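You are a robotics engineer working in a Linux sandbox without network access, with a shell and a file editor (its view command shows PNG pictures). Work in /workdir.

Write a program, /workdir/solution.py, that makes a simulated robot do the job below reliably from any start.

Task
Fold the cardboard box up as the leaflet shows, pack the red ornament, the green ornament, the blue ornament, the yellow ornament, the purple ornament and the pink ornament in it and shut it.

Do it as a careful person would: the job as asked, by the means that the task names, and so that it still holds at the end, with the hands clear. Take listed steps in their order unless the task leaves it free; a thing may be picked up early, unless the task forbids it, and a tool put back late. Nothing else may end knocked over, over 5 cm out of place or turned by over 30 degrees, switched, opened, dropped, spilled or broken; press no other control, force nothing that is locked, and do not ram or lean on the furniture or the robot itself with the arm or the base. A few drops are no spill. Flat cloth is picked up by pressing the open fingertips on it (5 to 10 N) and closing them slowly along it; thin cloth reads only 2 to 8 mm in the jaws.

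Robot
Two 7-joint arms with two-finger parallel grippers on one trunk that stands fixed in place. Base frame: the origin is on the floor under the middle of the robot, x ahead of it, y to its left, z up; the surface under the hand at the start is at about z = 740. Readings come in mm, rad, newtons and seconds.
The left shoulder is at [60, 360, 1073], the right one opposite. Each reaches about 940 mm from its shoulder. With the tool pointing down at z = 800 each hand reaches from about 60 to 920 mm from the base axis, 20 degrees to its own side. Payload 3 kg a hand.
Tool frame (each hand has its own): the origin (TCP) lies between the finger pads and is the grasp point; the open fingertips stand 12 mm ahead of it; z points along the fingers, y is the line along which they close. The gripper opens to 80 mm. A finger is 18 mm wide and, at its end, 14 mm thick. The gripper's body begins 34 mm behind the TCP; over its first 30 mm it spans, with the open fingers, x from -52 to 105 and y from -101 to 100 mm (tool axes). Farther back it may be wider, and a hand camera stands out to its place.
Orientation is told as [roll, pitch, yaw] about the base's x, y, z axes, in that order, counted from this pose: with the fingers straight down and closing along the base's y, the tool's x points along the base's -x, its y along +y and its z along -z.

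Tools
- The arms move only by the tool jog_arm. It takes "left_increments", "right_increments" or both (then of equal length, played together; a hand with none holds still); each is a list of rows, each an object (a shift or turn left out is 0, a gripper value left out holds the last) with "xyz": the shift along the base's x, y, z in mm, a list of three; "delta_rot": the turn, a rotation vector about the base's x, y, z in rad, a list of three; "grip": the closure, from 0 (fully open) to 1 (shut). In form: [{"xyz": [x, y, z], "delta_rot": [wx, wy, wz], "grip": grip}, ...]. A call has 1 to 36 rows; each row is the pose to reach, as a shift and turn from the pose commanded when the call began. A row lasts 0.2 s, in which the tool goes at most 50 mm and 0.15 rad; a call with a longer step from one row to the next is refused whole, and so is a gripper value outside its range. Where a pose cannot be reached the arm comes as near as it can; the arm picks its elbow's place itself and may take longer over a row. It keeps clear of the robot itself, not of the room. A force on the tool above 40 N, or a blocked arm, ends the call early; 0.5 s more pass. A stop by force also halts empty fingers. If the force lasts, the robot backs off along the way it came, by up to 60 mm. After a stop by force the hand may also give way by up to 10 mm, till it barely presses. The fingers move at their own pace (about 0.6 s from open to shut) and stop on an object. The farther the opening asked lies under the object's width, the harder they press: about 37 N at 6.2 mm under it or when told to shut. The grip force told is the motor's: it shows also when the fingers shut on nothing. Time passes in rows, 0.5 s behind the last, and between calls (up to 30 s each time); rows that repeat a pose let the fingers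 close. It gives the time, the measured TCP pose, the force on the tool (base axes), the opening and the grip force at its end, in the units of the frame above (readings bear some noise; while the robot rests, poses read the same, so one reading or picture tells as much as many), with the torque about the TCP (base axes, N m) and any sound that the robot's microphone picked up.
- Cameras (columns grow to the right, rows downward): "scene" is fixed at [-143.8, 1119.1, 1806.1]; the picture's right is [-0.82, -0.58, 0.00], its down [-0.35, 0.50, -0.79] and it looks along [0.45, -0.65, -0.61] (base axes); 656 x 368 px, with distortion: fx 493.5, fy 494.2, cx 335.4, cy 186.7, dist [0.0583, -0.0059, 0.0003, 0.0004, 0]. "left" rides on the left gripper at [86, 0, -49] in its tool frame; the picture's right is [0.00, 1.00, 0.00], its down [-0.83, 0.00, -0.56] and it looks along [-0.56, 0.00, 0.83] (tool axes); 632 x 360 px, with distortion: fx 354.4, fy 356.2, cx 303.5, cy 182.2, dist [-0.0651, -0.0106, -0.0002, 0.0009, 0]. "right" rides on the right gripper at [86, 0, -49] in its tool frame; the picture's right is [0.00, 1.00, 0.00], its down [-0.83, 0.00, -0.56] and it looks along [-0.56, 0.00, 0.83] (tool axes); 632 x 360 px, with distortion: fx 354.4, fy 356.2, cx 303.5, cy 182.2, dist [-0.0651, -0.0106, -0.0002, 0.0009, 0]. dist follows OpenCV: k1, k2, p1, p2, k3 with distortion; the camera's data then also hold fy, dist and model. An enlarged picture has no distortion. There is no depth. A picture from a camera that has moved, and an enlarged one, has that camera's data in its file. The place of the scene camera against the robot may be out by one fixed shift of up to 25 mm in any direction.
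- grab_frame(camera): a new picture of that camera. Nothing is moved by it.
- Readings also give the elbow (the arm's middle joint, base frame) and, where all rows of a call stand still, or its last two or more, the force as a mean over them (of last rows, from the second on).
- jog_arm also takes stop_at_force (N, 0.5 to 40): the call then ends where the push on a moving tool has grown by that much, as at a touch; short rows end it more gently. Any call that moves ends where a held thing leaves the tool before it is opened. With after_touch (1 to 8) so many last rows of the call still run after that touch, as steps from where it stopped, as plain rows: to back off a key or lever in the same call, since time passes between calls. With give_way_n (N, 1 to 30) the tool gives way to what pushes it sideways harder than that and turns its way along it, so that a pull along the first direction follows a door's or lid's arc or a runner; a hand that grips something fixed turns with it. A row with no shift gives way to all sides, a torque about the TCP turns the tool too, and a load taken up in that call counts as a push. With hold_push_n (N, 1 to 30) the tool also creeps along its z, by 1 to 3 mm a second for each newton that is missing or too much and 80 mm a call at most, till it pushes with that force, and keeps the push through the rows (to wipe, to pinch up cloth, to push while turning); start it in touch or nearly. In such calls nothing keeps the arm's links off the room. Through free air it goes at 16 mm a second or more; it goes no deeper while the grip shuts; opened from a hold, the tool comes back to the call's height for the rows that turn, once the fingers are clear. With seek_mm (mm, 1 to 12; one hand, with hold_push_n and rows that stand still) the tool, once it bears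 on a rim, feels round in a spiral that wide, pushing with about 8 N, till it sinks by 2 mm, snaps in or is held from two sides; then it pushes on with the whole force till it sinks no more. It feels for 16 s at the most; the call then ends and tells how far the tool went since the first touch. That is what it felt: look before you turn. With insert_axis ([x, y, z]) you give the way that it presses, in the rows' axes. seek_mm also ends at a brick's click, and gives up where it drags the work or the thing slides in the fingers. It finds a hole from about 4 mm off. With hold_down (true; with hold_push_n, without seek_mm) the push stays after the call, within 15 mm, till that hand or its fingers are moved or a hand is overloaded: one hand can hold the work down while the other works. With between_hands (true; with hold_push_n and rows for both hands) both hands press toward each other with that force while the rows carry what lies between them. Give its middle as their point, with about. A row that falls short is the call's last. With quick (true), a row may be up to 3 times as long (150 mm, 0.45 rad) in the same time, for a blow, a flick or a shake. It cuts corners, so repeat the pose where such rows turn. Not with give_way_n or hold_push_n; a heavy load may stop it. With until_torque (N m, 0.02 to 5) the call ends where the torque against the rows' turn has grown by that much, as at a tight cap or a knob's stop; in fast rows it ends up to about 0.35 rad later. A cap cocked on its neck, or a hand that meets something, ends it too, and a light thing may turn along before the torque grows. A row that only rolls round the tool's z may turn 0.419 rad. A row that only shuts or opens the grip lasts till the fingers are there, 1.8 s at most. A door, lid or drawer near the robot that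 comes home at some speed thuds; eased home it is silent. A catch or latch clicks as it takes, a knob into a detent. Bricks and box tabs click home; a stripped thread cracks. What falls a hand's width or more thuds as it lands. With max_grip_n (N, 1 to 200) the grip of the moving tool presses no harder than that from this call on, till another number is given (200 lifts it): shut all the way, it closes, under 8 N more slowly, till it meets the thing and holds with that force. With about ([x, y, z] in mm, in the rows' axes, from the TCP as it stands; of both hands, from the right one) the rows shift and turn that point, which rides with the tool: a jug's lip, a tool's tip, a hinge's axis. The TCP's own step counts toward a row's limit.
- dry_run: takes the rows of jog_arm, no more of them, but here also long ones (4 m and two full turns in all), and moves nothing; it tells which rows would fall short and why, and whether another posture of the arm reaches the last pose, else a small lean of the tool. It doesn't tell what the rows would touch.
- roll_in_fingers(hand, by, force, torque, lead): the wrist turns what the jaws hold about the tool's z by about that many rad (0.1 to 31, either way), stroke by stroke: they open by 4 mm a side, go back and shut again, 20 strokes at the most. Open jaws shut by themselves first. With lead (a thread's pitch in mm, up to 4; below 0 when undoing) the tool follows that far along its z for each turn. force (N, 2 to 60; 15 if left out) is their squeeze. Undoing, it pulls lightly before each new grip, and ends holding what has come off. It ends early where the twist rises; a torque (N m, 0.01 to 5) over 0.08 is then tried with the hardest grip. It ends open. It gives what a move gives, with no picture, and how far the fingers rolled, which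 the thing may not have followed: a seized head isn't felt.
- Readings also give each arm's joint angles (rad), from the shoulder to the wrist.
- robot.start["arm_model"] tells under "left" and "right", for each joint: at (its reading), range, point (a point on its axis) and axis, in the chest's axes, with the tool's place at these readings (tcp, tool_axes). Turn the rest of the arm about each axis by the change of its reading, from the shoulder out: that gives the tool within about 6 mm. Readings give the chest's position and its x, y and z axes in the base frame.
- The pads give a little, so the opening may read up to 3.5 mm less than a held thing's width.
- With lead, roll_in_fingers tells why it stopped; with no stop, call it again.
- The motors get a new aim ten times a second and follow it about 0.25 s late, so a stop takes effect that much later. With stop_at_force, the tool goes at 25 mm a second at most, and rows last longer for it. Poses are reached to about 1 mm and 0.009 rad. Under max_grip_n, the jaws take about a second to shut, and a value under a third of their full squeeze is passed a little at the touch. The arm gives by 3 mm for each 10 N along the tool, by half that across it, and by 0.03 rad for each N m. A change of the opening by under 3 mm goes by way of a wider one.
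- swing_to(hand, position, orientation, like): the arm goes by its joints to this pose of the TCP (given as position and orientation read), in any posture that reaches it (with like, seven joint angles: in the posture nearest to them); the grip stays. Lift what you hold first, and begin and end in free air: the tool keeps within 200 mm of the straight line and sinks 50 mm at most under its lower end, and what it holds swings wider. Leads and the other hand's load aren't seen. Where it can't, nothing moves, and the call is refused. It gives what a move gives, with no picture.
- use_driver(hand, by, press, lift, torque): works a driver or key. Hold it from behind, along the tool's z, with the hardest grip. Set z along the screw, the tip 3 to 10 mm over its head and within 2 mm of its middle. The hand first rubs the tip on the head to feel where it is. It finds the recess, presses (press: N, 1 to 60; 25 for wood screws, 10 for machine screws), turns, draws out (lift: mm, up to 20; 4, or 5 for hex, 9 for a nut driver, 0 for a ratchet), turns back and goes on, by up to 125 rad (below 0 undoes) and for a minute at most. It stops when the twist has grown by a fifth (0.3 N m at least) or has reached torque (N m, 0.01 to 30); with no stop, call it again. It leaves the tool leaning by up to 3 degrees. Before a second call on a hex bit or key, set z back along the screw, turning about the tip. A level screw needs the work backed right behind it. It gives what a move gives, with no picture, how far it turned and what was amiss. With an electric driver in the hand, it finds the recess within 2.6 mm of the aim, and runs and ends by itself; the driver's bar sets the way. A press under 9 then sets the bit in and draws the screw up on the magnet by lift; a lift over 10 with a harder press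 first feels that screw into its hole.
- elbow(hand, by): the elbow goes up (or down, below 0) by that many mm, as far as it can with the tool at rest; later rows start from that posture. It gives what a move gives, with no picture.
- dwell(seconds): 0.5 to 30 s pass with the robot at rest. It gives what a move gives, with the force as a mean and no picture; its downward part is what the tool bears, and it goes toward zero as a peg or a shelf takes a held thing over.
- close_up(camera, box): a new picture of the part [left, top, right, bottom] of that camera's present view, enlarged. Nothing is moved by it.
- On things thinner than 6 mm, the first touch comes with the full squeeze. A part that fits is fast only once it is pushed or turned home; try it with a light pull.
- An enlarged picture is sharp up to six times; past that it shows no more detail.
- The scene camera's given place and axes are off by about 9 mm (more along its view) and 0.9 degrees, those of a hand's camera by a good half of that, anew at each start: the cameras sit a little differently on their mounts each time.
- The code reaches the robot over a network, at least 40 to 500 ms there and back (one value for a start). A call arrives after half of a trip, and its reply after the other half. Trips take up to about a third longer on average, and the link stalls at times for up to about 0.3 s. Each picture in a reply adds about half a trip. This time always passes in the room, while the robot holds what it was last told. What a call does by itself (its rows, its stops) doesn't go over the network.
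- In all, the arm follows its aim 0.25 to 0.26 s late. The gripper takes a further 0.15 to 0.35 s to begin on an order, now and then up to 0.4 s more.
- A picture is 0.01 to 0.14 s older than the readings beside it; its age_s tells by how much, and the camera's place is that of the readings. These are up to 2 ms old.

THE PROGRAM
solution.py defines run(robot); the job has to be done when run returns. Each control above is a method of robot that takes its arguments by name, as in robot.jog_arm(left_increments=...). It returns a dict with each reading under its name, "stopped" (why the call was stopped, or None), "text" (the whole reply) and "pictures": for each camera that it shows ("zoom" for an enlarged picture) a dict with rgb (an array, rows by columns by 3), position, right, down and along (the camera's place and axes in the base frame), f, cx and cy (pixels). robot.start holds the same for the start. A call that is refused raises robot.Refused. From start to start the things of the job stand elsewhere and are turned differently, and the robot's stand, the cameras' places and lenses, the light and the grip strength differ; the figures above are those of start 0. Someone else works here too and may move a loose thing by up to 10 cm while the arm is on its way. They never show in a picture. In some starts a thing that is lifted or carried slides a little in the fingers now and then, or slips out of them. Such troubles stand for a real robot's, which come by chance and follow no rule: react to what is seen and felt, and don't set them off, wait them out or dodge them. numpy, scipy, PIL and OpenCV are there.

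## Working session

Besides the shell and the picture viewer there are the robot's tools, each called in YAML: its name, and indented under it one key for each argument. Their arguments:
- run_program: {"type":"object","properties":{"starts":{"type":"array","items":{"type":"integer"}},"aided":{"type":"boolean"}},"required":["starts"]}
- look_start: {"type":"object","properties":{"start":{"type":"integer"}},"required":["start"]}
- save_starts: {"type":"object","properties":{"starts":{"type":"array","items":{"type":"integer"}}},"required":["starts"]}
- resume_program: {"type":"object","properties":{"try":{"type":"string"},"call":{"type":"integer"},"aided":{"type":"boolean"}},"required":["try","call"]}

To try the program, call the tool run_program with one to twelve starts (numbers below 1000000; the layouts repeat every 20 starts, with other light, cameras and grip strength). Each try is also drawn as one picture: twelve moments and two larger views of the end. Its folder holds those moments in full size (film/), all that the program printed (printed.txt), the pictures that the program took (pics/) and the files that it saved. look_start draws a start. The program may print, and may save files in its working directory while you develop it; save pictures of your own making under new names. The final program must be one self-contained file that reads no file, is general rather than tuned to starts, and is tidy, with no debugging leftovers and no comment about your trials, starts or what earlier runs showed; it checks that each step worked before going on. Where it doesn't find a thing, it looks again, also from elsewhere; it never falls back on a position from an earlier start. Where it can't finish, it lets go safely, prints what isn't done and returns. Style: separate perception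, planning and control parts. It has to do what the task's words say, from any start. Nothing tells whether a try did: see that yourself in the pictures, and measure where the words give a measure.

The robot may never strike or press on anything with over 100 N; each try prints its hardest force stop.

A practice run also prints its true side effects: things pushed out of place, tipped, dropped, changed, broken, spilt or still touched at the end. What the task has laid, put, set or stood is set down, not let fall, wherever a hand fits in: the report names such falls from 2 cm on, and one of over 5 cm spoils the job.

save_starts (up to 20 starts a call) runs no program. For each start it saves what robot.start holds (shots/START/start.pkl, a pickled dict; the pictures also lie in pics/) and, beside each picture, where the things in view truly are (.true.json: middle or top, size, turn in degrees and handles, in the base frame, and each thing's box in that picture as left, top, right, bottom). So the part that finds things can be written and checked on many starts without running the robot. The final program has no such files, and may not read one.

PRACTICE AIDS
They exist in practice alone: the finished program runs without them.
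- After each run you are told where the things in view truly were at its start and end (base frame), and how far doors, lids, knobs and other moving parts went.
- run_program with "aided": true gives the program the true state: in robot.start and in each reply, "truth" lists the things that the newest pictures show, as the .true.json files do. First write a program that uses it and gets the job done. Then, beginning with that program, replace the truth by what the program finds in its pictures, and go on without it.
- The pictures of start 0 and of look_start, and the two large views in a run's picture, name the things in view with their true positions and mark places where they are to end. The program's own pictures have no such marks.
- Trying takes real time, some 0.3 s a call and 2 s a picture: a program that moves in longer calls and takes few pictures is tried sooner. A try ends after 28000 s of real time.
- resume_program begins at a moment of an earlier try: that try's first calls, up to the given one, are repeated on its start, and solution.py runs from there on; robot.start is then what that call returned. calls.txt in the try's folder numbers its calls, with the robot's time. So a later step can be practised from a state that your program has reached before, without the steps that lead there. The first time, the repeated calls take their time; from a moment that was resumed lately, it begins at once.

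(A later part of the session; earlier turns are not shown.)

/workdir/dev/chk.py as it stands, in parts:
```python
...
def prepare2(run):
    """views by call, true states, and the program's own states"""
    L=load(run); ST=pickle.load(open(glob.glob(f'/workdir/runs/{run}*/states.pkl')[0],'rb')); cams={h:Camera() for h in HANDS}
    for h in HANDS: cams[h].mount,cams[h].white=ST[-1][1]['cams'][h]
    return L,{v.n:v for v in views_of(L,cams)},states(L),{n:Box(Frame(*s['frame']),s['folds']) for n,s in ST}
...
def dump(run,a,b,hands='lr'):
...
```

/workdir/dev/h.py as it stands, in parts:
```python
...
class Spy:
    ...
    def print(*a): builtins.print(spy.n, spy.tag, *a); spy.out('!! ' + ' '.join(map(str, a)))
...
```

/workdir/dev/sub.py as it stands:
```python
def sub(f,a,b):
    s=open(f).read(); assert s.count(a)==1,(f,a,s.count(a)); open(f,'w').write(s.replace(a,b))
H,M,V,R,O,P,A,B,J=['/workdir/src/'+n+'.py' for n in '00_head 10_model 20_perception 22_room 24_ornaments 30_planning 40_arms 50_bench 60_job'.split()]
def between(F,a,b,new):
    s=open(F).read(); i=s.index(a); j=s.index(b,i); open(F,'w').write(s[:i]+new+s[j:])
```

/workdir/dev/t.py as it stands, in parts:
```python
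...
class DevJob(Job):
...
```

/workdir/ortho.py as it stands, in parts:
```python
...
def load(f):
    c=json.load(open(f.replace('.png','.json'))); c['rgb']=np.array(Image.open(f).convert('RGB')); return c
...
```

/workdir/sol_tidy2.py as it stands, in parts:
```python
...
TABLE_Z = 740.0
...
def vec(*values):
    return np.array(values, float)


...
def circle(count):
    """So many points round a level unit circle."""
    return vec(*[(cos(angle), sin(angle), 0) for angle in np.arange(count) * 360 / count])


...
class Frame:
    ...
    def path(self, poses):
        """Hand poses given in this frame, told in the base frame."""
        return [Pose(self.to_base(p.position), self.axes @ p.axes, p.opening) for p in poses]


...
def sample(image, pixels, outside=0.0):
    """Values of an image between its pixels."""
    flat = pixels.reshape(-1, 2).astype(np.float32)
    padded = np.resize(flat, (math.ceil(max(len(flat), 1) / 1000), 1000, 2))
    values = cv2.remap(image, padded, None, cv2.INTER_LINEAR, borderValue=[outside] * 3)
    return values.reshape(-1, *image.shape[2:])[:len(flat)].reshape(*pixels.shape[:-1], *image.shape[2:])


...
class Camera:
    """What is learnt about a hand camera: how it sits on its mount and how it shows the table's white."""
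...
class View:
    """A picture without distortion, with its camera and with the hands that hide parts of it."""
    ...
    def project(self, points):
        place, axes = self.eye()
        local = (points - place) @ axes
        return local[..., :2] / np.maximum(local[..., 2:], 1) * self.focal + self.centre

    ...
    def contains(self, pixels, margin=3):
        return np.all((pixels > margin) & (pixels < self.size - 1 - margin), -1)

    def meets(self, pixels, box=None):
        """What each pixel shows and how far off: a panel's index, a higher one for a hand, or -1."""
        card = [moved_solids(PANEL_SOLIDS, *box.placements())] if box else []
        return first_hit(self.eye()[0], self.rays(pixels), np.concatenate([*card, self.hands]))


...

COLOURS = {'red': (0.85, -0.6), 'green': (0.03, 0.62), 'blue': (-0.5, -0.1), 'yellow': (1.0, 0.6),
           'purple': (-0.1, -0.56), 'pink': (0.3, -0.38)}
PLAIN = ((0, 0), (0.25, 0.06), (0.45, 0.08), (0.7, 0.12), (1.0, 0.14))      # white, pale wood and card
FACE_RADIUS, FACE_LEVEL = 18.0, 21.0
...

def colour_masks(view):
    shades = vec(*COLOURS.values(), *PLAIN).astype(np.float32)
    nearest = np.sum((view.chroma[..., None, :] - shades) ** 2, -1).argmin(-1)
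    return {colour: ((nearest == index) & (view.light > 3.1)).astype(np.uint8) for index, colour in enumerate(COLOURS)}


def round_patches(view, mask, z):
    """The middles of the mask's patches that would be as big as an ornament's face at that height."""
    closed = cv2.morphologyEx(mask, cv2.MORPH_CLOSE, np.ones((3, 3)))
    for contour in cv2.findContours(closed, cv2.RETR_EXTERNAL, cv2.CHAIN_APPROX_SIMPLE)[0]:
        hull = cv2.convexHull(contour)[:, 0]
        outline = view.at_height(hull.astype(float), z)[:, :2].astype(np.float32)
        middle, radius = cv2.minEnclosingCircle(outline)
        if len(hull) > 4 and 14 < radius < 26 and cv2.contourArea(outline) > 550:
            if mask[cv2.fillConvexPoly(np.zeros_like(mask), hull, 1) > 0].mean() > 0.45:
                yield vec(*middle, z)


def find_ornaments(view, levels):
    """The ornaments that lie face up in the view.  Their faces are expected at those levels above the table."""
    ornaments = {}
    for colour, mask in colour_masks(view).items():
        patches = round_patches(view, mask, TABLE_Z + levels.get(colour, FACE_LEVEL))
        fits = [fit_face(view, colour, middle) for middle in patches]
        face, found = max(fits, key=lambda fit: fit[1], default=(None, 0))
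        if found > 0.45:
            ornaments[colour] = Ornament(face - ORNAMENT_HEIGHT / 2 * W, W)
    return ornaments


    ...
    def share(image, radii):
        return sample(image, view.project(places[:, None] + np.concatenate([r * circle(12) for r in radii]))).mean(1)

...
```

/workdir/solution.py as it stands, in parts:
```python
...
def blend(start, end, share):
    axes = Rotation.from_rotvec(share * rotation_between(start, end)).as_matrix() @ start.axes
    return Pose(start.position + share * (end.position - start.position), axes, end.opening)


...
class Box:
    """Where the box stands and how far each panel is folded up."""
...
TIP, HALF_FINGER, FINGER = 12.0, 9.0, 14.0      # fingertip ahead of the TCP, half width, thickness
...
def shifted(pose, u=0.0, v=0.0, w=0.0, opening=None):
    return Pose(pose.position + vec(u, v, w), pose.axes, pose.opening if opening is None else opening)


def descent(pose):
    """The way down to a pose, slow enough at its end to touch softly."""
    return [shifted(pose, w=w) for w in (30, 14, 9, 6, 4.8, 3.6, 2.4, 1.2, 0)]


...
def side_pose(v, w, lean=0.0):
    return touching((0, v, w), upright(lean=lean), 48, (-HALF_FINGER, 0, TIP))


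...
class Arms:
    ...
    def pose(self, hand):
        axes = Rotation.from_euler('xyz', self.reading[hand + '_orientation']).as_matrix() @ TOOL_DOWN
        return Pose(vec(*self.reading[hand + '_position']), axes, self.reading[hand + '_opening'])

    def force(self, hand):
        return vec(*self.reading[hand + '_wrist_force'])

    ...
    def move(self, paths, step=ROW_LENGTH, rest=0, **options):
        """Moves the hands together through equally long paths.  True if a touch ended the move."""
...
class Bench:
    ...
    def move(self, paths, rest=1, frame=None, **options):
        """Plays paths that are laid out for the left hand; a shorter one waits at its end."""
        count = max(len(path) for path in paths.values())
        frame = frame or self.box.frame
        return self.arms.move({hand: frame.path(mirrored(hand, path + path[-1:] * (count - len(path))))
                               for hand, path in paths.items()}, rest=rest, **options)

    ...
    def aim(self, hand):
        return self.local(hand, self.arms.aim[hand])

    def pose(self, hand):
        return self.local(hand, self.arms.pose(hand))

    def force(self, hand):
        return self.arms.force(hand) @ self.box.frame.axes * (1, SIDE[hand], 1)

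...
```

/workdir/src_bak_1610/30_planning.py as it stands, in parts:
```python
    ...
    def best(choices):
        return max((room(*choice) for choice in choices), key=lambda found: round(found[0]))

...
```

run_program:
  starts: [10,11,12,13,14]

```text
start 10: the program ran to its end; ended at 681 s after 389 calls; force stops 1, the hardest at 40 N; side effects: none; picture: runs/100_start10/film.png
truly, at the start (base frame, mm): cardboard box middle [439.0, 151.0, 741.0], turned -102.0 degrees; red ornament middle [451.0, -41.0, 754.0], turned -90.0 degrees; cardboard box inside top [440.0, 151.0, 743.0], turned -102.0 degrees; green ornament middle [452.0, -117.0, 754.0], turned -73.0 degrees; blue ornament middle [527.0, -40.0, 754.0], turned -56.0 degrees; yellow ornament middle [528.0, -116.0, 754.0], turned -39.0 degrees; purple ornament middle [603.0, -40.0, 754.0], turned -22.0 degrees; pink ornament middle [604.0, -116.0, 754.0], turned -5.0 degrees; blue t-shirt middle [477.0, -310.0, 766.0]; grey tray middle [468.0, -310.0, 760.0], turned 90.0 degrees; cardboard box left side middle [460.0, 255.0, 741.0], turned to 0.0 degrees (shut 90.0, open 0.0); cardboard box back wall middle [526.0, 133.0, 741.0], turned to -0.0 degrees (shut 90.0, open 0.0); cardboard box left back ear middle [546.0, 237.0, 741.0], turned to 0.0 degrees (shut 90.0, open 0.0); folded red t-shirt middle [713.0, -272.0, 770.0], turned -89.0 degrees; drying board middle [527.0, -78.0, 743.0], turned -90.0 degrees; folded red t-shirt middle [707.0, -268.0, 750.0], turned -91.0 degrees
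truly, at the end (base frame, mm): cardboard box inside top [502.0, 153.0, 743.0], turned -89.0 degrees; cardboard box left lid wing middle [502.0, 236.0, 765.0], turned to 87.4 degrees (shut 90.0, open 0.0); cardboard box right lid wing middle [505.0, 71.0, 765.0], turned to 87.2 degrees (shut 90.0, open 0.0); cardboard box left side middle [499.0, 240.0, 761.0], turned to 91.0 degrees (shut 90.0, open 0.0); cardboard box right side middle [502.0, 67.0, 761.0], turned to 90.3 degrees (shut 90.0, open 0.0); cardboard box lid middle [506.0, 154.0, 779.0], turned to 91.7 degrees (shut 90.0, open 0.0); cardboard box wall top middle [435.0, 152.0, 781.0], turned to 82.8 degrees (shut 90.0, open 0.0); cardboard box back wall middle [570.0, 155.0, 761.0], turned to 89.6 degrees (shut 90.0, open 0.0); drying board middle [527.0, -78.0, 743.0], turned -90.0 degrees; cardboard box lid flap middle [442.0, 152.0, 762.0], turned to 88.4 degrees (shut 90.0, open 0.0); cardboard box inner wall middle [438.0, 152.0, 762.0], turned to 96.1 degrees (shut 90.0, open 0.0); green t-shirt middle [501.0, 434.0, 766.0]; cardboard box front wall middle [431.0, 152.0, 761.0], turned to 89.3 degrees (shut 90.0, open 0.0); cream tray middle [510.0, 435.0, 760.0], turned -90.0 degrees; box leaflet middle [884.0, 66.0, 873.0], turned -90.0 degrees; blue t-shirt middle [477.0, -310.0, 766.0]
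truly, parts that move: cardboard box left side turns from 90 (shut) to 0 (open) degrees: 0 at the start, 0 to 159.3 on the way, 91 at the end; cardboard box back wall turns from 90 (shut) to 0 (open) degrees: -0 at the start, -0.4 to 90.9 on the way, 89.6 at the end; cardboard box left back ear turns from 90 (shut) to 0 (open) degrees: 0 at the start, -66.3 to 163.7 on the way, 95.3 at the end; cardboard box right lid wing turns from 90 (shut) to 0 (open) degrees: 0 at the start, 0 to 102.2 on the way, 87.2 at the end; cardboard box right back ear turns from 90 (shut) to 0 (open) degrees: 0 at the start, -59.3 to 165.7 on the way, 96.3 at the end; cardboard box right side turns from 90 (shut) to 0 (open) degrees: 0 at the start, 0 to 157.2 on the way, 90.3 at the end; cardboard box left front ear turns from 90 (shut) to 0 (open) degrees: 0 at the start, -65.9 to 154 on the way, 89.5 at the end; cardboard box right front ear turns from 90 (shut) to 0 (open) degrees: -0 at the start, -58.9 to 157.9 on the way, 89.5 at the end
Try 1: the arm was stopped: stopped in row 3 (right hand): the force on the tool passed its limit at 40 N (the readings are from after the stop); the commanded pose is now the measured one.
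The box is folded, packed and shut.

start 11: the program ran to its end; ended at 654 s after 379 calls; force stops 0; side effects: none; picture: runs/100_start11/film.png
truly, at the start (base frame, mm): cardboard box middle [398.0, 92.0, 741.0], turned -80.0 degrees; red ornament middle [400.0, -96.0, 754.0], turned -90.0 degrees; cardboard box inside top [399.0, 92.0, 743.0], turned -80.0 degrees; green ornament middle [400.0, -172.0, 754.0], turned -73.0 degrees; blue ornament middle [476.0, -96.0, 754.0], turned -56.0 degrees; yellow ornament middle [476.0, -172.0, 754.0], turned -39.0 degrees; purple ornament middle [552.0, -97.0, 754.0], turned -22.0 degrees; pink ornament middle [552.0, -173.0, 754.0], turned -5.0 degrees; cardboard box lid middle [567.0, 123.0, 741.0], turned to -0.0 degrees (shut 90.0, open 0.0); cardboard box back wall middle [485.0, 108.0, 741.0], turned to -0.0 degrees (shut 90.0, open 0.0); cardboard box left lid wing middle [552.0, 218.0, 741.0], turned to 0.0 degrees (shut 90.0, open 0.0); cardboard box left back ear middle [465.0, 212.0, 741.0], turned to 0.0 degrees (shut 90.0, open 0.0); cardboard box lid flap middle [645.0, 137.0, 741.0], turned to 0.0 degrees (shut 90.0, open 0.0); cardboard box right lid wing middle [587.0, 28.0, 741.0], turned to 0.0 degrees (shut 90.0, open 0.0); cardboard box right back ear middle [503.0, 3.0, 741.0], turned to 0.0 degrees (shut 90.0, open 0.0); blue t-shirt middle [427.0, -360.0, 766.0]
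truly, at the end (base frame, mm): cardboard box inside top [497.0, 101.0, 743.0], turned -90.0 degrees; cardboard box left lid wing middle [498.0, 184.0, 765.0], turned to 87.5 degrees (shut 90.0, open 0.0); cardboard box right lid wing middle [497.0, 19.0, 765.0], turned to 87.4 degrees (shut 90.0, open 0.0); cardboard box left side middle [496.0, 187.0, 761.0], turned to 91.4 degrees (shut 90.0, open 0.0); cardboard box right side middle [495.0, 15.0, 761.0], turned to 90.8 degrees (shut 90.0, open 0.0); cardboard box lid middle [500.0, 101.0, 780.0], turned to 90.2 degrees (shut 90.0, open 0.0); cardboard box wall top middle [429.0, 102.0, 781.0], turned to 81.9 degrees (shut 90.0, open 0.0); cardboard box back wall middle [564.0, 101.0, 761.0], turned to 90.6 degrees (shut 90.0, open 0.0); cardboard box lid flap middle [436.0, 102.0, 764.0], turned to 90.1 degrees (shut 90.0, open 0.0); cardboard box inner wall middle [433.0, 102.0, 762.0], turned to 96.9 degrees (shut 90.0, open 0.0); drying board middle [476.0, -134.0, 743.0], turned -90.0 degrees; cardboard box front wall middle [426.0, 102.0, 761.0], turned to 89.3 degrees (shut 90.0, open 0.0); green t-shirt middle [451.0, 385.0, 766.0]; cream tray middle [460.0, 385.0, 760.0], turned -90.0 degrees; box leaflet middle [834.0, 15.0, 873.0], turned -90.0 degrees; folded red t-shirt middle [663.0, -322.0, 770.0], turned -89.0 degrees
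truly, parts that move: cardboard box lid turns from 90 (shut) to 0 (open) degrees: -0 at the start, -0.1 to 90.2 on the way, 90.2 at the end; cardboard box back wall turns from 90 (shut) to 0 (open) degrees: -0 at the start, -0 to 90.9 on the way, 90.6 at the end; cardboard box left lid wing turns from 90 (shut) to 0 (open) degrees: 0 at the start, 0 to 110.7 on the way, 87.5 at the end; cardboard box left back ear turns from 90 (shut) to 0 (open) degrees: 0 at the start, -70.7 to 166.5 on the way, 96.7 at the end; cardboard box lid flap turns from 90 (shut) to 0 (open) degrees: 0 at the start, -0.3 to 104.3 on the way, 90.1 at the end; cardboard box right lid wing turns from 90 (shut) to 0 (open) degrees: 0 at the start, 0 to 99.6 on the way, 87.4 at the end; cardboard box right back ear turns from 90 (shut) to 0 (open) degrees: 0 at the start, -64.5 to 163.4 on the way, 95 at the end; cardboard box left front ear turns from 90 (shut) to 0 (open) degrees: 0 at the start, -70.4 to 155.2 on the way, 89.5 at the end
The box is folded, packed and shut.

start 12: the program ran to its end; ended at 679 s after 383 calls; force stops 0; side effects: none; picture: runs/100_start12/film.png
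truly, at the start (base frame, mm): cardboard box middle [391.0, 41.0, 741.0], turned -92.0 degrees; red ornament middle [419.0, -132.0, 754.0], turned -88.0 degrees; cardboard box inside top [392.0, 41.0, 743.0], turned -92.0 degrees; green ornament middle [422.0, -207.0, 754.0], turned -71.0 degrees; blue ornament middle [495.0, -129.0, 754.0], turned -54.0 degrees; yellow ornament middle [498.0, -205.0, 754.0], turned -37.0 degrees; purple ornament middle [571.0, -126.0, 754.0], turned -20.0 degrees; pink ornament middle [574.0, -202.0, 754.0], turned -3.0 degrees; blue t-shirt middle [427.0, -410.0, 766.0]; cardboard box left lid wing middle [569.0, 130.0, 741.0], turned to 0.0 degrees (shut 90.0, open 0.0); cardboard box left back ear middle [483.0, 143.0, 741.0], turned to 0.0 degrees (shut 90.0, open 0.0); cardboard box lid middle [563.0, 34.0, 741.0], turned to -0.0 degrees (shut 90.0, open 0.0); cardboard box back wall middle [479.0, 37.0, 741.0], turned to -0.0 degrees (shut 90.0, open 0.0); grey tray middle [418.0, -410.0, 760.0], turned 90.0 degrees; cardboard box lid flap middle [642.0, 30.0, 741.0], turned to 0.0 degrees (shut 90.0, open 0.0); cardboard box left side middle [395.0, 147.0, 741.0], turned to 0.0 degrees (shut 90.0, open 0.0)
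truly, at the end (base frame, mm): cardboard box inside top [500.0, 62.0, 743.0], turned -89.0 degrees; cardboard box left lid wing middle [500.0, 145.0, 765.0], turned to 87.4 degrees (shut 90.0, open 0.0); cardboard box right lid wing middle [502.0, -21.0, 765.0], turned to 87.3 degrees (shut 90.0, open 0.0); cardboard box left side middle [497.0, 148.0, 761.0], turned to 91.2 degrees (shut 90.0, open 0.0); cardboard box right side middle [499.0, -24.0, 761.0], turned to 90.7 degrees (shut 90.0, open 0.0); cardboard box lid middle [503.0, 62.0, 779.0], turned to 91.6 degrees (shut 90.0, open 0.0); cardboard box wall top middle [432.0, 61.0, 781.0], turned to 81.3 degrees (shut 90.0, open 0.0); cardboard box back wall middle [567.0, 63.0, 761.0], turned to 89.5 degrees (shut 90.0, open 0.0); drying board middle [496.0, -167.0, 743.0], turned -88.0 degrees; cardboard box lid flap middle [440.0, 61.0, 763.0], turned to 88.4 degrees (shut 90.0, open 0.0); cardboard box inner wall middle [436.0, 61.0, 762.0], turned to 97.5 degrees (shut 90.0, open 0.0); cardboard box front wall middle [429.0, 61.0, 761.0], turned to 89.3 degrees (shut 90.0, open 0.0); green t-shirt middle [451.0, 336.0, 766.0]; cream tray middle [460.0, 337.0, 760.0], turned -90.0 degrees; box leaflet middle [830.0, 4.0, 873.0], turned -91.0 degrees; folded red t-shirt middle [663.0, -372.0, 770.0], turned -89.0 degrees
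truly, parts that move: cardboard box left lid wing turns from 90 (shut) to 0 (open) degrees: 0 at the start, 0 to 112.6 on the way, 87.4 at the end; cardboard box left back ear turns from 90 (shut) to 0 (open) degrees: 0 at the start, -68.1 to 165.8 on the way, 96.4 at the end; cardboard box lid turns from 90 (shut) to 0 (open) degrees: -0 at the start, -0 to 91.6 on the way, 91.6 at the end; cardboard box back wall turns from 90 (shut) to 0 (open) degrees: -0 at the start, -0 to 90.9 on the way, 89.5 at the end; cardboard box lid flap turns from 90 (shut) to 0 (open) degrees: 0 at the start, 0 to 104.5 on the way, 88.4 at the end; cardboard box left side turns from 90 (shut) to 0 (open) degrees: 0 at the start, 0 to 159.8 on the way, 91.2 at the end; cardboard box left front ear turns from 90 (shut) to 0 (open) degrees: 0 at the start, -67.7 to 155.8 on the way, 89.5 at the end; cardboard box front wall turns from 90 (shut) to 0 (open) degrees: -0 at the start, -0 to 91.1 on the way, 89.3 at the end
The box is folded, packed and shut.

start 13: the program ran to its end; ended at 739 s after 436 calls; force stops 3, the hardest at 40 N; side effects: none; picture: runs/100_start13/film.png
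truly, at the start (base frame, mm): cardboard box middle [412.0, 83.0, 741.0], turned -91.0 degrees; red ornament middle [338.0, -133.0, 754.0], turned -88.0 degrees; cardboard box inside top [414.0, 83.0, 743.0], turned -91.0 degrees; green ornament middle [341.0, -209.0, 754.0], turned -71.0 degrees; blue ornament middle [414.0, -130.0, 754.0], turned -54.0 degrees; yellow ornament middle [417.0, -206.0, 754.0], turned -37.0 degrees; purple ornament middle [490.0, -127.0, 754.0], turned -20.0 degrees; pink ornament middle [493.0, -203.0, 754.0], turned -3.0 degrees; blue t-shirt middle [377.0, -410.0, 766.0]; grey tray middle [368.0, -410.0, 760.0], turned 90.0 degrees; cardboard box lid middle [585.0, 79.0, 741.0], turned to 0.0 degrees (shut 90.0, open 0.0); folded red t-shirt middle [613.0, -372.0, 770.0], turned -89.0 degrees; cardboard box left lid wing middle [590.0, 175.0, 741.0], turned to 0.0 degrees (shut 90.0, open 0.0); cardboard box back wall middle [501.0, 81.0, 741.0], turned to -0.0 degrees (shut 90.0, open 0.0); cardboard box lid flap middle [664.0, 77.0, 741.0], turned to 0.0 degrees (shut 90.0, open 0.0); box leaflet middle [783.0, -17.0, 873.0], turned -88.0 degrees
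truly, at the end (base frame, mm): cardboard box inside top [449.0, 63.0, 743.0], turned -87.0 degrees; cardboard box right lid wing middle [454.0, -20.0, 765.0], turned to 87.4 degrees (shut 90.0, open 0.0); cardboard box left lid wing middle [447.0, 146.0, 765.0], turned to 87.3 degrees (shut 90.0, open 0.0); cardboard box right side middle [451.0, -23.0, 761.0], turned to 91.3 degrees (shut 90.0, open 0.0); cardboard box left side middle [443.0, 149.0, 761.0], turned to 90.8 degrees (shut 90.0, open 0.0); cardboard box lid middle [452.0, 63.0, 779.0], turned to 92.2 degrees (shut 90.0, open 0.0); cardboard box wall top middle [381.0, 60.0, 781.0], turned to 82.7 degrees (shut 90.0, open 0.0); cardboard box back wall middle [516.0, 66.0, 761.0], turned to 89.0 degrees (shut 90.0, open 0.0); cardboard box lid flap middle [388.0, 60.0, 762.0], turned to 87.7 degrees (shut 90.0, open 0.0); cardboard box inner wall middle [385.0, 60.0, 762.0], turned to 96.2 degrees (shut 90.0, open 0.0); drying board middle [416.0, -168.0, 743.0], turned -88.0 degrees; cardboard box front wall middle [378.0, 60.0, 761.0], turned to 89.3 degrees (shut 90.0, open 0.0); green t-shirt middle [401.0, 342.0, 766.0]; cream tray middle [410.0, 342.0, 760.0], turned -90.0 degrees; box leaflet middle [784.0, -17.0, 873.0], turned -88.0 degrees; folded red t-shirt middle [608.0, -368.0, 750.0], turned -91.0 degrees
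truly, parts that move: cardboard box lid turns from 90 (shut) to 0 (open) degrees: 0 at the start, 0 to 92.2 on the way, 92.2 at the end; cardboard box left lid wing turns from 90 (shut) to 0 (open) degrees: 0 at the start, 0 to 107.5 on the way, 87.3 at the end; cardboard box back wall turns from 90 (shut) to 0 (open) degrees: -0 at the start, -0 to 90.9 on the way, 89 at the end; cardboard box lid flap turns from 90 (shut) to 0 (open) degrees: 0 at the start, -0.1 to 104.4 on the way, 87.7 at the end; cardboard box wall top turns from 90 (shut) to 0 (open) degrees: -0 at the start, -0 to 98.8 on the way, 82.7 at the end; cardboard box inner wall turns from 90 (shut) to 0 (open) degrees: 0 at the start, -0.9 to 106.2 on the way, 96.2 at the end; cardboard box left front ear turns from 90 (shut) to 0 (open) degrees: 0 at the start, -69.8 to 162.2 on the way, 89.5 at the end; cardboard box right side turns from 90 (shut) to 0 (open) degrees: 0 at the start, 0 to 161.1 on the way, 91.3 at the end
Try 1: the arm was stopped: stopped in row 15 (left hand): the force on the tool passed its limit at 40 N (the readings are from after the stop); the commanded pose is now the measured one.
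Try 2: the arm was stopped: stopped in row 5 (left hand): the force on the tool passed its limit at 40 N (the readings are from after the stop); the commanded pose is now the measured one.
Try 3: the arm was stopped: stopped in row 17 (left hand): the force on the tool passed its limit at 40 N (the readings are from after the stop); the commanded pose is now the measured one.
The box is folded, packed and shut.

start 14: the program ran to its end; ended at 692 s after 380 calls; force stops 0; side effects: none; picture: runs/100_start14/film.png
truly, at the start (base frame, mm): cardboard box middle [449.0, 101.0, 741.0], turned -104.0 degrees; red ornament middle [339.0, -92.0, 754.0], turned -92.0 degrees; cardboard box inside top [450.0, 101.0, 743.0], turned -104.0 degrees; green ornament middle [335.0, -168.0, 754.0], turned -75.0 degrees; blue ornament middle [414.0, -95.0, 754.0], turned -58.0 degrees; yellow ornament middle [411.0, -171.0, 754.0], turned -41.0 degrees; purple ornament middle [490.0, -99.0, 754.0], turned -24.0 degrees; pink ornament middle [487.0, -175.0, 754.0], turned -7.0 degrees; cardboard box left lid wing middle [642.0, 153.0, 741.0], turned to 0.0 degrees (shut 90.0, open 0.0); cardboard box left back ear middle [560.0, 183.0, 741.0], turned to 0.0 degrees (shut 90.0, open 0.0); cardboard box lid middle [616.0, 60.0, 741.0], turned to 0.0 degrees (shut 90.0, open 0.0); cardboard box back wall middle [535.0, 80.0, 741.0], turned to -0.0 degrees (shut 90.0, open 0.0); cardboard box left side middle [474.0, 204.0, 741.0], turned to 0.0 degrees (shut 90.0, open 0.0); cardboard box lid flap middle [693.0, 41.0, 741.0], turned to 0.0 degrees (shut 90.0, open 0.0); cardboard box right lid wing middle [595.0, -34.0, 741.0], turned to 0.0 degrees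 (shut 90.0, open 0.0); box leaflet middle [834.0, 15.0, 873.0], turned -90.0 degrees
truly, at the end (base frame, mm): cardboard box inside top [501.0, 101.0, 743.0], turned -89.0 degrees; cardboard box right lid wing middle [504.0, 19.0, 764.0], turned to 87.2 degrees (shut 90.0, open 0.0); cardboard box left lid wing middle [501.0, 184.0, 764.0], turned to 87.3 degrees (shut 90.0, open 0.0); cardboard box right side middle [501.0, 15.0, 761.0], turned to 90.1 degrees (shut 90.0, open 0.0); cardboard box left side middle [498.0, 187.0, 761.0], turned to 90.8 degrees (shut 90.0, open 0.0); cardboard box lid middle [505.0, 101.0, 778.0], turned to 92.4 degrees (shut 90.0, open 0.0); cardboard box wall top middle [433.0, 100.0, 781.0], turned to 81.0 degrees (shut 90.0, open 0.0); cardboard box back wall middle [569.0, 103.0, 761.0], turned to 89.5 degrees (shut 90.0, open 0.0); cardboard box inner wall middle [437.0, 100.0, 762.0], turned to 97.9 degrees (shut 90.0, open 0.0); cardboard box lid flap middle [441.0, 100.0, 761.0], turned to 87.7 degrees (shut 90.0, open 0.0); cardboard box front wall middle [430.0, 100.0, 761.0], turned to 89.3 degrees (shut 90.0, open 0.0); green t-shirt middle [451.0, 385.0, 766.0]; drying board middle [413.0, -133.0, 743.0], turned -92.0 degrees; cream tray middle [460.0, 385.0, 760.0], turned -90.0 degrees; box leaflet middle [834.0, 15.0, 873.0], turned -90.0 degrees; folded red t-shirt middle [663.0, -322.0, 770.0], turned -89.0 degrees
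truly, parts that move: cardboard box left lid wing turns from 90 (shut) to 0 (open) degrees: 0 at the start, 0 to 111.9 on the way, 87.3 at the end; cardboard box left back ear turns from 90 (shut) to 0 (open) degrees: 0 at the start, -72.1 to 170.3 on the way, 99.1 at the end; cardboard box lid turns from 90 (shut) to 0 (open) degrees: 0 at the start, -0.1 to 92.4 on the way, 92.4 at the end; cardboard box back wall turns from 90 (shut) to 0 (open) degrees: -0 at the start, -0 to 90.9 on the way, 89.5 at the end; cardboard box left side turns from 90 (shut) to 0 (open) degrees: 0 at the start, 0 to 160.7 on the way, 90.8 at the end; cardboard box lid flap turns from 90 (shut) to 0 (open) degrees: 0 at the start, -0.7 to 104.3 on the way, 87.7 at the end; cardboard box right lid wing turns from 90 (shut) to 0 (open) degrees: 0 at the start, 0 to 99.5 on the way, 87.2 at the end; cardboard box inner wall turns from 90 (shut) to 0 (open) degrees: 0 at the start, -0.7 to 112.9 on the way, 97.9 at the end
The box is folded, packed and shut.
```

```bash
cd /workdir; cat > dev/verify.py <<'E'
"""sheet: the program's last look into the open box, and its last look at the shut box"""
import sys,glob,json,os,numpy as np,cv2
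exec(open('/workdir/sol_tidy2.py').read())
tiles=[]
for run in sys.argv[1:]:
    fs=sorted(glob.glob(f'/workdir/runs/{run}/pics/*_right.png')); best=None
    cam=Camera()
    def view(f):
        j=json.load(open(f[:-4]+'.json')); j['rgb']=cv2.imread(f)[...,::-1]; return View(j,cam,np.zeros((1,9,4))-1)
    view(fs[1])
    for f in fs[::-1][:16]:
        o=find_ornaments(view(f),dict.fromkeys(COLOURS,19))
        if best is None or len(o)>len(best[1]): best=f,o
        if len(o)==6: break
    print(run,os.path.basename(best[0]),{c[:3]:np.round(x.middle[:2]).astype(int).tolist() for c,x in best[1].items()})
    a,b=(cv2.imread(f) for f in (best[0],fs[-1]))
    t=np.vstack([cv2.resize(x[:,110:500],(260,240),interpolation=cv2.INTER_AREA) for x in (a,b)])
    cv2.putText(t,run[4:],(4,16),0,.55,(0,255,255),2); tiles.append(t)
cv2.imwrite('/workdir/m.png',np.hstack(tiles))
E
timeout 300 python3 dev/verify.py 100_start1{0,1,2,3,4}; python3 - <<'E'
for r in ('100_start10','100_start13','100_start12'):
    L=[l.split() for l in open('/workdir/runs/%s/calls.txt'%r) if l[0].isdigit()]
    s=''.join({'jog_arm':'j','grab_frame':'g','swing_to':'s'}[l[3]] for l in L)
    import re
    print(r,' '.join('%d:%s'%(i+1,s[i:i+50]) for i in range(0,250,50)))
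    print([ (L[m.start()][0],L[m.start()][1]) for m in re.finditer('jjjjjssgg',s)])
E
```

```text
100_start10 400_right.png {'red': [499, 142], 'gre': [535, 172], 'blu': [533, 112], 'yel': [507, 206], 'pur': [469, 180], 'pin': [500, 143]}
100_start11 388_right.png {'red': [501, 88], 'gre': [536, 117], 'blu': [535, 61], 'yel': [507, 154], 'pur': [469, 126], 'pin': [501, 89]}
100_start12 393_right.png {'red': [501, 58], 'gre': [536, 87], 'blu': [537, 29], 'yel': [506, 121], 'pur': [468, 93], 'pin': [488, 12]}
100_start13 450_right.png {'red': [446, 52], 'gre': [483, 81], 'blu': [480, 23], 'yel': [450, 114], 'pur': [416, 85], 'pin': [433, 8]}
100_start14 390_right.png {'red': [500, 88], 'gre': [534, 117], 'blu': [533, 59], 'yel': [504, 149], 'pur': [466, 124], 'pin': [485, 44]}
100_start10 1:jgjggjggjggjjjjssggjggjjjjsjjssggjggjjjjjjjjssggjg 51:gjjjjjjjjssggjggjjjjjjjjjjjssggjggjjjjjjjjjjjssggj 101:ggjjjjjjjjjsgjjsggjggjjjjjjjjjsgjjjjjjjjjsgjjjjjjj 151:jjjjjssggjggjjjjjjjsgjjjsggjggjjjjjjjsgjjjsggjggjj 201:jjjjjjsgjjjsggjggjjjjjjjsgjjjsggjggjjjjjjjsgjjjjsg
[('40', '64.9'), ('55', '92.5'), ('73', '127.2'), ('91', '159.8'), ('151', '275.6'), ('360', '623.8')]
100_start13 1:jgjggjggjggjjjssggjggjjjjjjjsjjssggjggjjjjjjjjsjjs 51:sggjggjjjjjjjsjjssggjggjjjjjjjjssggjggjjjjjjjjssgg 101:jggjjjjjjjjjjjssggjggjjjjjjjjjjjssggsjggjjjjjjjjjj 151:sgjjsggjggjjjjjjjjjsgjjjjjjjjjsgjjjjjjjjjjjjjjjjss 201:ggjggjjjjjjjsgjjjsggjggjjjjjjjsgjjjsggjggjjjjjjjjs
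[('77', '108.6'), ('92', '136.4'), ('110', '171.0'), ('128', '203.1'), ('194', '334.6'), ('407', '681.9')]
100_start12 1:jgjggjggjggjjjjssggjggjjjjjjjjssggjggjjjjjjjjssggj 51:ggjjjjjjjjjjjssggjggjjjjjjjjjjjssggjggjjjjjjjjjsgj 101:jsggjggjjjjjjjjjsgjjjjjjjjjsgjjjjjjjjjjjjjjjjssggj 151:ggjjjjjjjsgjjjsggjggjjjjjjjsgjjjsggjggjjjjjjjjsgjj 201:jsggjggjjjjjsgjjjjsgjjjsggjggjjjjjjjsgjjjjsgjjjssg
[('26', '47.7'), ('41', '75.8'), ('59', '110.5'), ('77', '143.5'), ('141', '269.0'), ('354', '623.3')]
```

View /workdir/m.png

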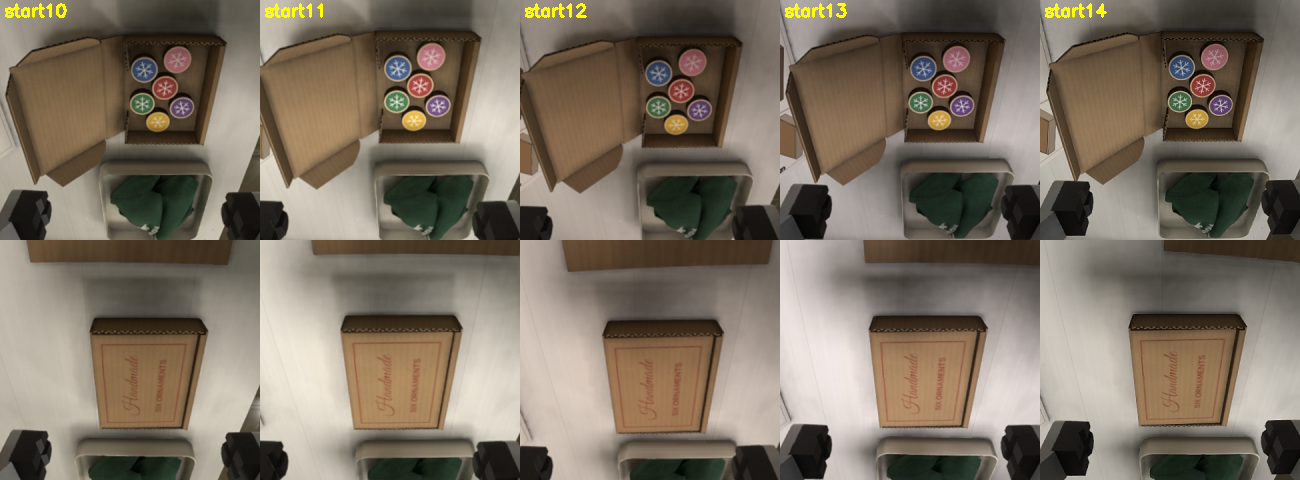

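```bash
cd /workdir; cat dev/off.py | head -40; cat > dev/col.py <<'E'
"""face colours of the ornaments, by true identity, over the runs"""
exec(open('/workdir/dev/chk.py').read())
import os,json
def face_chroma(view,centre):
    pts=centre+np.concatenate([r*circle(int(r*4)) for r in np.arange(3,16.1,1.5)])
    px=view.project(pts)
    if not view.contains(px).all() or (view.meets(px[::7])[0]>=0).any(): return None
    return sample(view.chroma.astype(np.float32),px), sample(view.light.astype(np.float32),px)
rows=[]
for d in sorted(glob.glob('/workdir/runs/0[789]*')):
    run=os.path.basename(d)
    if run[:3] not in ('076','077','080','083','092','093') or not os.path.exists(d+'/log.pkl'): continue
    try: L,Vs,S,ST=prepare2(run)
    except Exception as e: print(run,e); continue
    for n,v in Vs.items():
        if not L[n][1].startswith(('pack','check_pack')) or 'right' not in L[n][4]['pictures']: continue
        T={t['name'].split()[0]:t for t in L[n][4].get('truth') or [] if t['name'].endswith('ornament')}
        lv={c:t['centre'][2]+8-TABLE_Z for c,t in T.items()}
        seen=find_ornaments(v,lv)
        for c,o in seen.items():
            true=min(T,key=lambda k:np.linalg.norm(o.middle[:2]-T[k]['centre'][:2]),default=None)
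            if true is None or np.linalg.norm(o.middle[:2]-T[true]['centre'][:2])>12: true='none'
            f=face_chroma(v,o.middle+8*W)
            rows.append((run,n,c,true,np.linalg.norm(v.place-o.middle),f))
pickle.dump(rows,open('/tmp/col.pkl','wb'))
import collections
print(collections.Counter((r[2],r[3]) for r in rows))
print([(r[0],r[1],r[2],r[3],int(r[4])) for r in rows if r[2]!=r[3]][:20])
E
timeout 560 python3 dev/col.py
```

```text
import glob, pickle, time, sys
for _f in sorted(glob.glob('/workdir/src/[0-9]*.py')): exec(compile(open(_f).read(),_f,'exec'))
from PIL import Image
np.set_printoptions(precision=2,suppress=True,linewidth=200)
def load(run):
    L=pickle.load(open(glob.glob(f'/workdir/runs/{run}*/log.pkl')[0],'rb'))
    for n,tag,name,kw,d in L:
        for p in d['pictures'].values(): p['rgb']=cv2.imdecode(p['rgb'],1)
    return L
def pics(L): return [(n,tag,c,p,d) for n,tag,name,kw,d in L for c,p in d['pictures'].items()]
def sheet(ims,name='m.png',cols=3,scale=1):
    if scale!=1: ims=[cv2.resize(i,None,fx=scale,fy=scale,interpolation=cv2.INTER_AREA) for i in ims]
    ims=[np.dstack([i]*3) if i.ndim==2 else i for i in ims]
    h=max(i.shape[0] for i in ims); w=max(i.shape[1] for i in ims); n=-(-len(ims)//cols)
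    o=np.zeros((h*n,w*min(cols,len(ims)),3),np.uint8)
    for k,i in enumerate(ims): o[k//cols*h:k//cols*h+i.shape[0],k%cols*w:k%cols*w+i.shape[1]]=i
    Image.fromarray(o).save('/workdir/'+name)

def rpose(d,h):
    return Pose(vec(*d[h+'_position']),Rotation.from_euler('xyz',d[h+'_orientation']).as_matrix()@TOOL_DOWN,d[h+'_opening'])
def views_of(L,cams):
    out=[]; last=L[0][4]
    for n,tag,name,kw,d in L:
        if 'left_position' in d: last=d
        for c,p in d['pictures'].items():
            if n and c in HANDS:
                v=View(p,cams[c],np.concatenate([hand_solids(rpose(last,h),h!=c) for h in HANDS])); v.n,v.tag,v.hand,v.truth,v.reading=n,tag,c,{t['name']:t for t in d.get('truth') or []},last; out.append(v)
    return out
def truth_box(L):
    t=[t for l in L for t in l[4].get('truth') or [] if t['name']=='cardboard box'][-1]; return Frame(*t['centre'][:2],t['yaw']+90)
def overlay(v,box,z=2,reach=3):
    im=cv2.resize(np.clip(v.rgb*1.2,0,255).astype(np.uint8),None,fx=z,fy=z,interpolation=cv2.INTER_CUBIC); e=outer_edges(v,box); o=match_edges(v,e,reach)
    for p,k in zip(e.pixels,o):
        if v.contains(p): cv2.circle(im,tuple(((p+.5)*z*16-8).astype(int)),20,(0,255,0) if abs(k)<1.5 else (255,0,0),-1,cv2.LINE_AA,4)
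    return im
Counter({('red', 'red'): 281, ('green', 'green'): 258, ('yellow', 'yellow'): 188, ('blue', 'blue'): 181, ('pink', 'pink'): 170, ('purple', 'purple'): 131, ('pink', 'red'): 16})
[('076_start21', 212, 'pink', 'red', 324), ('076_start21', 276, 'pink', 'red', 377), ('076_start21', 281, 'pink', 'red', 376), ('076_start21', 292, 'pink', 'red', 340), ('076_start21', 329, 'pink', 'red', 377), ('076_start21', 350, 'pink', 'red', 376), ('076_start21', 355, 'pink', 'red', 376), ('076_start21', 380, 'pink', 'red', 376), ('076_start21', 385, 'pink', 'red', 377), ('076_start24', 212, 'pink', 'red', 314), ('077_start25', 358, 'pink', 'red', 376), ('077_start28', 289, 'pink', 'red', 440), ('093_start85', 326, 'pink', 'red', 375), ('093_start85', 349, 'pink', 'red', 376), ('093_start85', 372, 'pink', 'red', 331), ('093_start89', 270, 'pink', 'red', 313)]
```

```bash
cd /workdir; cat > /tmp/a.py <<'E'
import pickle,numpy as np
np.set_printoptions(precision=2,suppress=True)
R=pickle.load(open('/tmp/col.pkl','rb'))
for c in ('red','pink','purple','blue','green','yellow'):
    for lo,hi in ((0,200),(200,600)):
        X=[]
        for run,n,k,true,d,f in R:
            if true==c and f is not None and lo<=d<hi:
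                ch,l=f; s=np.linalg.norm(ch,axis=1); m=s>=np.percentile(s,60); X.append([*ch[m].mean(0),np.median(l)])
        X=np.array(X); print(c,lo,len(X),'tint',np.percentile(X[:,0],[0,5,50,95,100]),'green',np.percentile(X[:,1],[0,5,50,95,100]))
E
python3 /tmp/a.py
```

```text
red 0 132 tint [0.8  0.94 1.2  1.37 1.42] green [-1.15 -1.13 -1.03 -0.89 -0.8 ]
red 200 101 tint [0.67 0.68 0.81 0.94 1.09] green [-1.06 -0.95 -0.8  -0.68 -0.67]
pink 0 52 tint [0.28 0.32 0.34 0.41 0.44] green [-0.66 -0.66 -0.63 -0.61 -0.6 ]
pink 200 65 tint [0.16 0.23 0.26 0.34 0.4 ] green [-0.63 -0.62 -0.61 -0.56 -0.49]
purple 0 33 tint [-0.3  -0.28 -0.24 -0.15 -0.15] green [-1.13 -1.1  -1.02 -0.96 -0.94]
purple 200 60 tint [-0.3  -0.28 -0.23 -0.19 -0.12] green [-1.01 -0.91 -0.74 -0.67 -0.62]
blue 0 38 tint [-1.07 -1.05 -0.94 -0.88 -0.81] green [-0.05 -0.04 -0.01  0.05  0.06]
blue 200 83 tint [-0.98 -0.9  -0.77 -0.64 -0.33] green [-0.13 -0.13 -0.09 -0.05 -0.02]
green 0 141 tint [-0.29 -0.26 -0.22 -0.15 -0.07] green [0.77 0.88 1.   1.12 1.15]
green 200 84 tint [-0.27 -0.22 -0.16 -0.11 -0.06] green [0.63 0.64 0.74 0.94 1.04]
yellow 0 49 tint [1.2  1.28 1.47 1.61 1.63] green [0.71 0.75 0.97 1.09 1.13]
yellow 200 79 tint [0.95 0.99 1.05 1.29 1.43] green [0.57 0.61 0.65 0.87 1.01]
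```

```bash
cd /workdir; cat > /tmp/e.py <<'E'
exec(open('/workdir/dev/sub.py').read())
sub(O,"""COLOURS = {'red': (0.85, -0.6), 'green': (0.03, 0.62), 'blue': (-0.5, -0.1), 'yellow': (1.0, 0.6),
           'purple': (-0.1, -0.56), 'pink': (0.3, -0.38)}
""","""# The chroma of a whole face, which its white pattern makes paler, and that of its paint alone.
COLOURS = {'red': (0.85, -0.6), 'green': (0.03, 0.62), 'blue': (-0.5, -0.1), 'yellow': (1.0, 0.6),
           'purple': (-0.1, -0.56), 'pink': (0.3, -0.38)}
PAINTS = {'red': (0.8, -0.8), 'green': (-0.2, 0.85), 'blue': (-0.8, -0.05), 'yellow': (1.2, 0.8),
          'purple': (-0.23, -0.8), 'pink': (0.3, -0.62)}
""")
between(O,"def colour_masks(view):","def round_patches(",'''def nearest_shade(chroma):
    """The index of the nearest one of the colours, or a higher one for a plain shade."""
    shades = vec(*COLOURS.values(), *PLAIN).astype(np.float32)
    return np.sum((chroma[..., None, :] - shades) ** 2, -1).argmin(-1)


def colour_masks(view):
    nearest = np.where(view.light > 3.1, nearest_shade(view.chroma), -1)
    masks = {colour: nearest == index for index, colour in enumerate(COLOURS)}
    pale_red = masks['pink'] & (ndimage.gaussian_filter(masks['red'].astype(np.float32), 4) > 0.15)
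    masks['red'] |= pale_red                    # white on red blurs into pink
    masks['pink'] &= ~pale_red
    return {colour: mask.astype(np.uint8) for colour, mask in masks.items()}


def paint(view, centre):
    """The colour of the face there, as told by its strongest pixels."""
    points = centre + np.concatenate([radius * circle(4 * radius) for radius in range(3, 17)])
    chroma = sample(view.chroma, view.project(points))
    chroma = chroma[nearest_shade(chroma) < len(COLOURS)]
    if len(chroma) == 0:
        return None
    strength = np.linalg.norm(chroma, axis=1)
    strongest = chroma[strength >= np.percentile(strength, 60)].mean(0)
    return min(PAINTS, key=lambda colour: math.dist(PAINTS[colour], strongest))


''')
sub(O,"""        face, found = max(fits, key=lambda fit: fit[1], default=(None, 0))
""","""        fits = [(face, found) for face, found in fits if paint(view, face) == colour]
        face, found = max(fits, key=lambda fit: fit[1], default=(None, 0))
""")
E
python3 /tmp/e.py; grep -n -A3 "def round_patches" src/24_ornaments.py | head; cat > dev/col2.py <<'E'
"""old against new ornament finder"""
exec(open('/workdir/dev/chk.py').read())
import os,collections
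old={}; exec(open('/workdir/sol_tidy2.py').read(),old)
C=[collections.Counter(),collections.Counter()]; diff=[]; share=collections.defaultdict(list); err=collections.defaultdict(list); rejected=[]
_p=paint
for d in sorted(glob.glob('/workdir/runs/0[789]*')):
    run=os.path.basename(d)
    if run[:3] not in ('076','077','080','083','092','093') or not os.path.exists(d+'/log.pkl'): continue
    L,Vs,S,ST=prepare2(run)
    for n,v in Vs.items():
        if not L[n][1].startswith(('pack','check_pack')) or v.hand!='right': continue
        T={t['name'].split()[0]:t for t in L[n][4].get('truth') or [] if t['name'].endswith('ornament')}
        lv={c:t['centre'][2]+8-TABLE_Z for c,t in T.items()}; res=[]
        for k,f in enumerate((old['find_ornaments'],find_ornaments)):
            r=set()
            for c,o in f(v,lv).items():
                true=min(T,key=lambda k:np.linalg.norm(o.middle[:2]-T[k]['centre'][:2]),default=None)
                if true is None or np.linalg.norm(o.middle[:2]-T[true]['centre'][:2])>12: true='none'
                else: err[k,c].append(np.linalg.norm(o.middle[:2]-T[true]['centre'][:2]))
                C[k][c,true]+=1; r.add((c,true))
            res.append(r)
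        if {x for x in res[0] if x[0]==x[1]}-res[1]: diff.append((run,n,res[0]-res[1]))
        M=colour_masks(v)
        for c in ('red','pink'):
            if (c,c) in res[1]:
                px=v.project(vec(*T[c]['centre'])+8*W+np.concatenate([r*circle(4*r) for r in range(3,16)]))
                share[c].append([sample(M[k].astype(np.float32),px).mean() for k in ('red','pink')])
print(C[0]); print(C[1]); print('lost',diff[:12])
for c in share: print(c,'red share',np.percentile(np.array(share[c])[:,0],[0,5,50,95,100]),'pink share',np.percentile(np.array(share[c])[:,1],[0,5,50,95,100]))
print({k:np.round(np.percentile(x,[50,100]),1).tolist() for k,x in err.items() if k[1] in ('red','pink')})
E
timeout 570 python3 dev/col2.py
```

```text
69:def round_patches(view, mask, z):
70-    """The middles of the mask's patches that would be as big as an ornament's face at that height."""
71-    closed = cv2.morphologyEx(mask, cv2.MORPH_CLOSE, np.ones((3, 3)))
72-    for contour in cv2.findContours(closed, cv2.RETR_EXTERNAL, cv2.CHAIN_APPROX_SIMPLE)[0]:
Counter({('red', 'red'): 281, ('green', 'green'): 258, ('yellow', 'yellow'): 188, ('blue', 'blue'): 181, ('pink', 'pink'): 170, ('purple', 'purple'): 131, ('pink', 'red'): 16})
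Counter({('red', 'red'): 283, ('green', 'green'): 258, ('yellow', 'yellow'): 188, ('blue', 'blue'): 181, ('pink', 'pink'): 174, ('purple', 'purple'): 131})
lost []
red red share [0.52 0.64 0.88 1.   1.  ] pink share [0.   0.   0.   0.   0.11]
pink red share [0. 0. 0. 0. 0.] pink share [0.22 0.47 0.88 0.95 1.  ]
{(0, 'red'): [1.6, 4.8], (0, 'pink'): [1.6, 5.4], (1, 'red'): [1.6, 5.0], (1, 'pink'): [1.6, 4.3]}
```

```bash
cd /workdir; ./mk2; cp solution.py sol_tidy3.py; sed -i 's/sol_tidy2.py/sol_tidy3.py/' dev/verify.py; timeout 200 python3 dev/verify.py 100_start1{0,1}; cat > dev/d5.py <<'E'
def main(robot):
    J = DevJob(robot); A = J.arms
    J.move({'left': [J.aim('left')]}, rest=0); J.box = Box(robot.box())
    J.move({'right': [J.aim('right')]}, rest=4, hold_push_n=24, hold_down=True, insert_axis=[0, 0, -1])
    tip = lambda: (J.pose('left').position + J.pose('left').axes @ (-HALF_FINGER, 0, TIP))[2]
    for w in (-0.5, 0.4, 1.0):
        res = []
        for k in range(7):
            landing = side_pose(129.5, w, -8); edge = side_pose(124, w + 0.2, -8)
            try:
                J.move({'left': [shifted(landing, w=60)] + descent(landing) + [blend(landing, edge, k / 4) for k in (1, 2, 3, 4)]})
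                res.append('%.1f F%.0f,%.0f' % (tip(), *J.force('left')[1:]))
            except Mishap as e: res.append('STOP' + str(e).split('row')[1][:3])
            J.move({'left': [shifted(J.aim('left'), v=4, w=6), shifted(landing, w=60)]}, rest=0)
        print(w, res)
    J.move({'right': [shifted(J.aim('right'), w=60)]})
E
./mk2 dev/t.py dev/d5.py
```

```text
100_start10 400_right.png {'red': [499, 142], 'gre': [535, 172], 'blu': [533, 112], 'yel': [507, 206], 'pur': [469, 180], 'pin': [485, 98]}
100_start11 388_right.png {'red': [500, 89], 'gre': [536, 117], 'blu': [535, 61], 'yel': [507, 154], 'pur': [469, 126], 'pin': [488, 43]}
```

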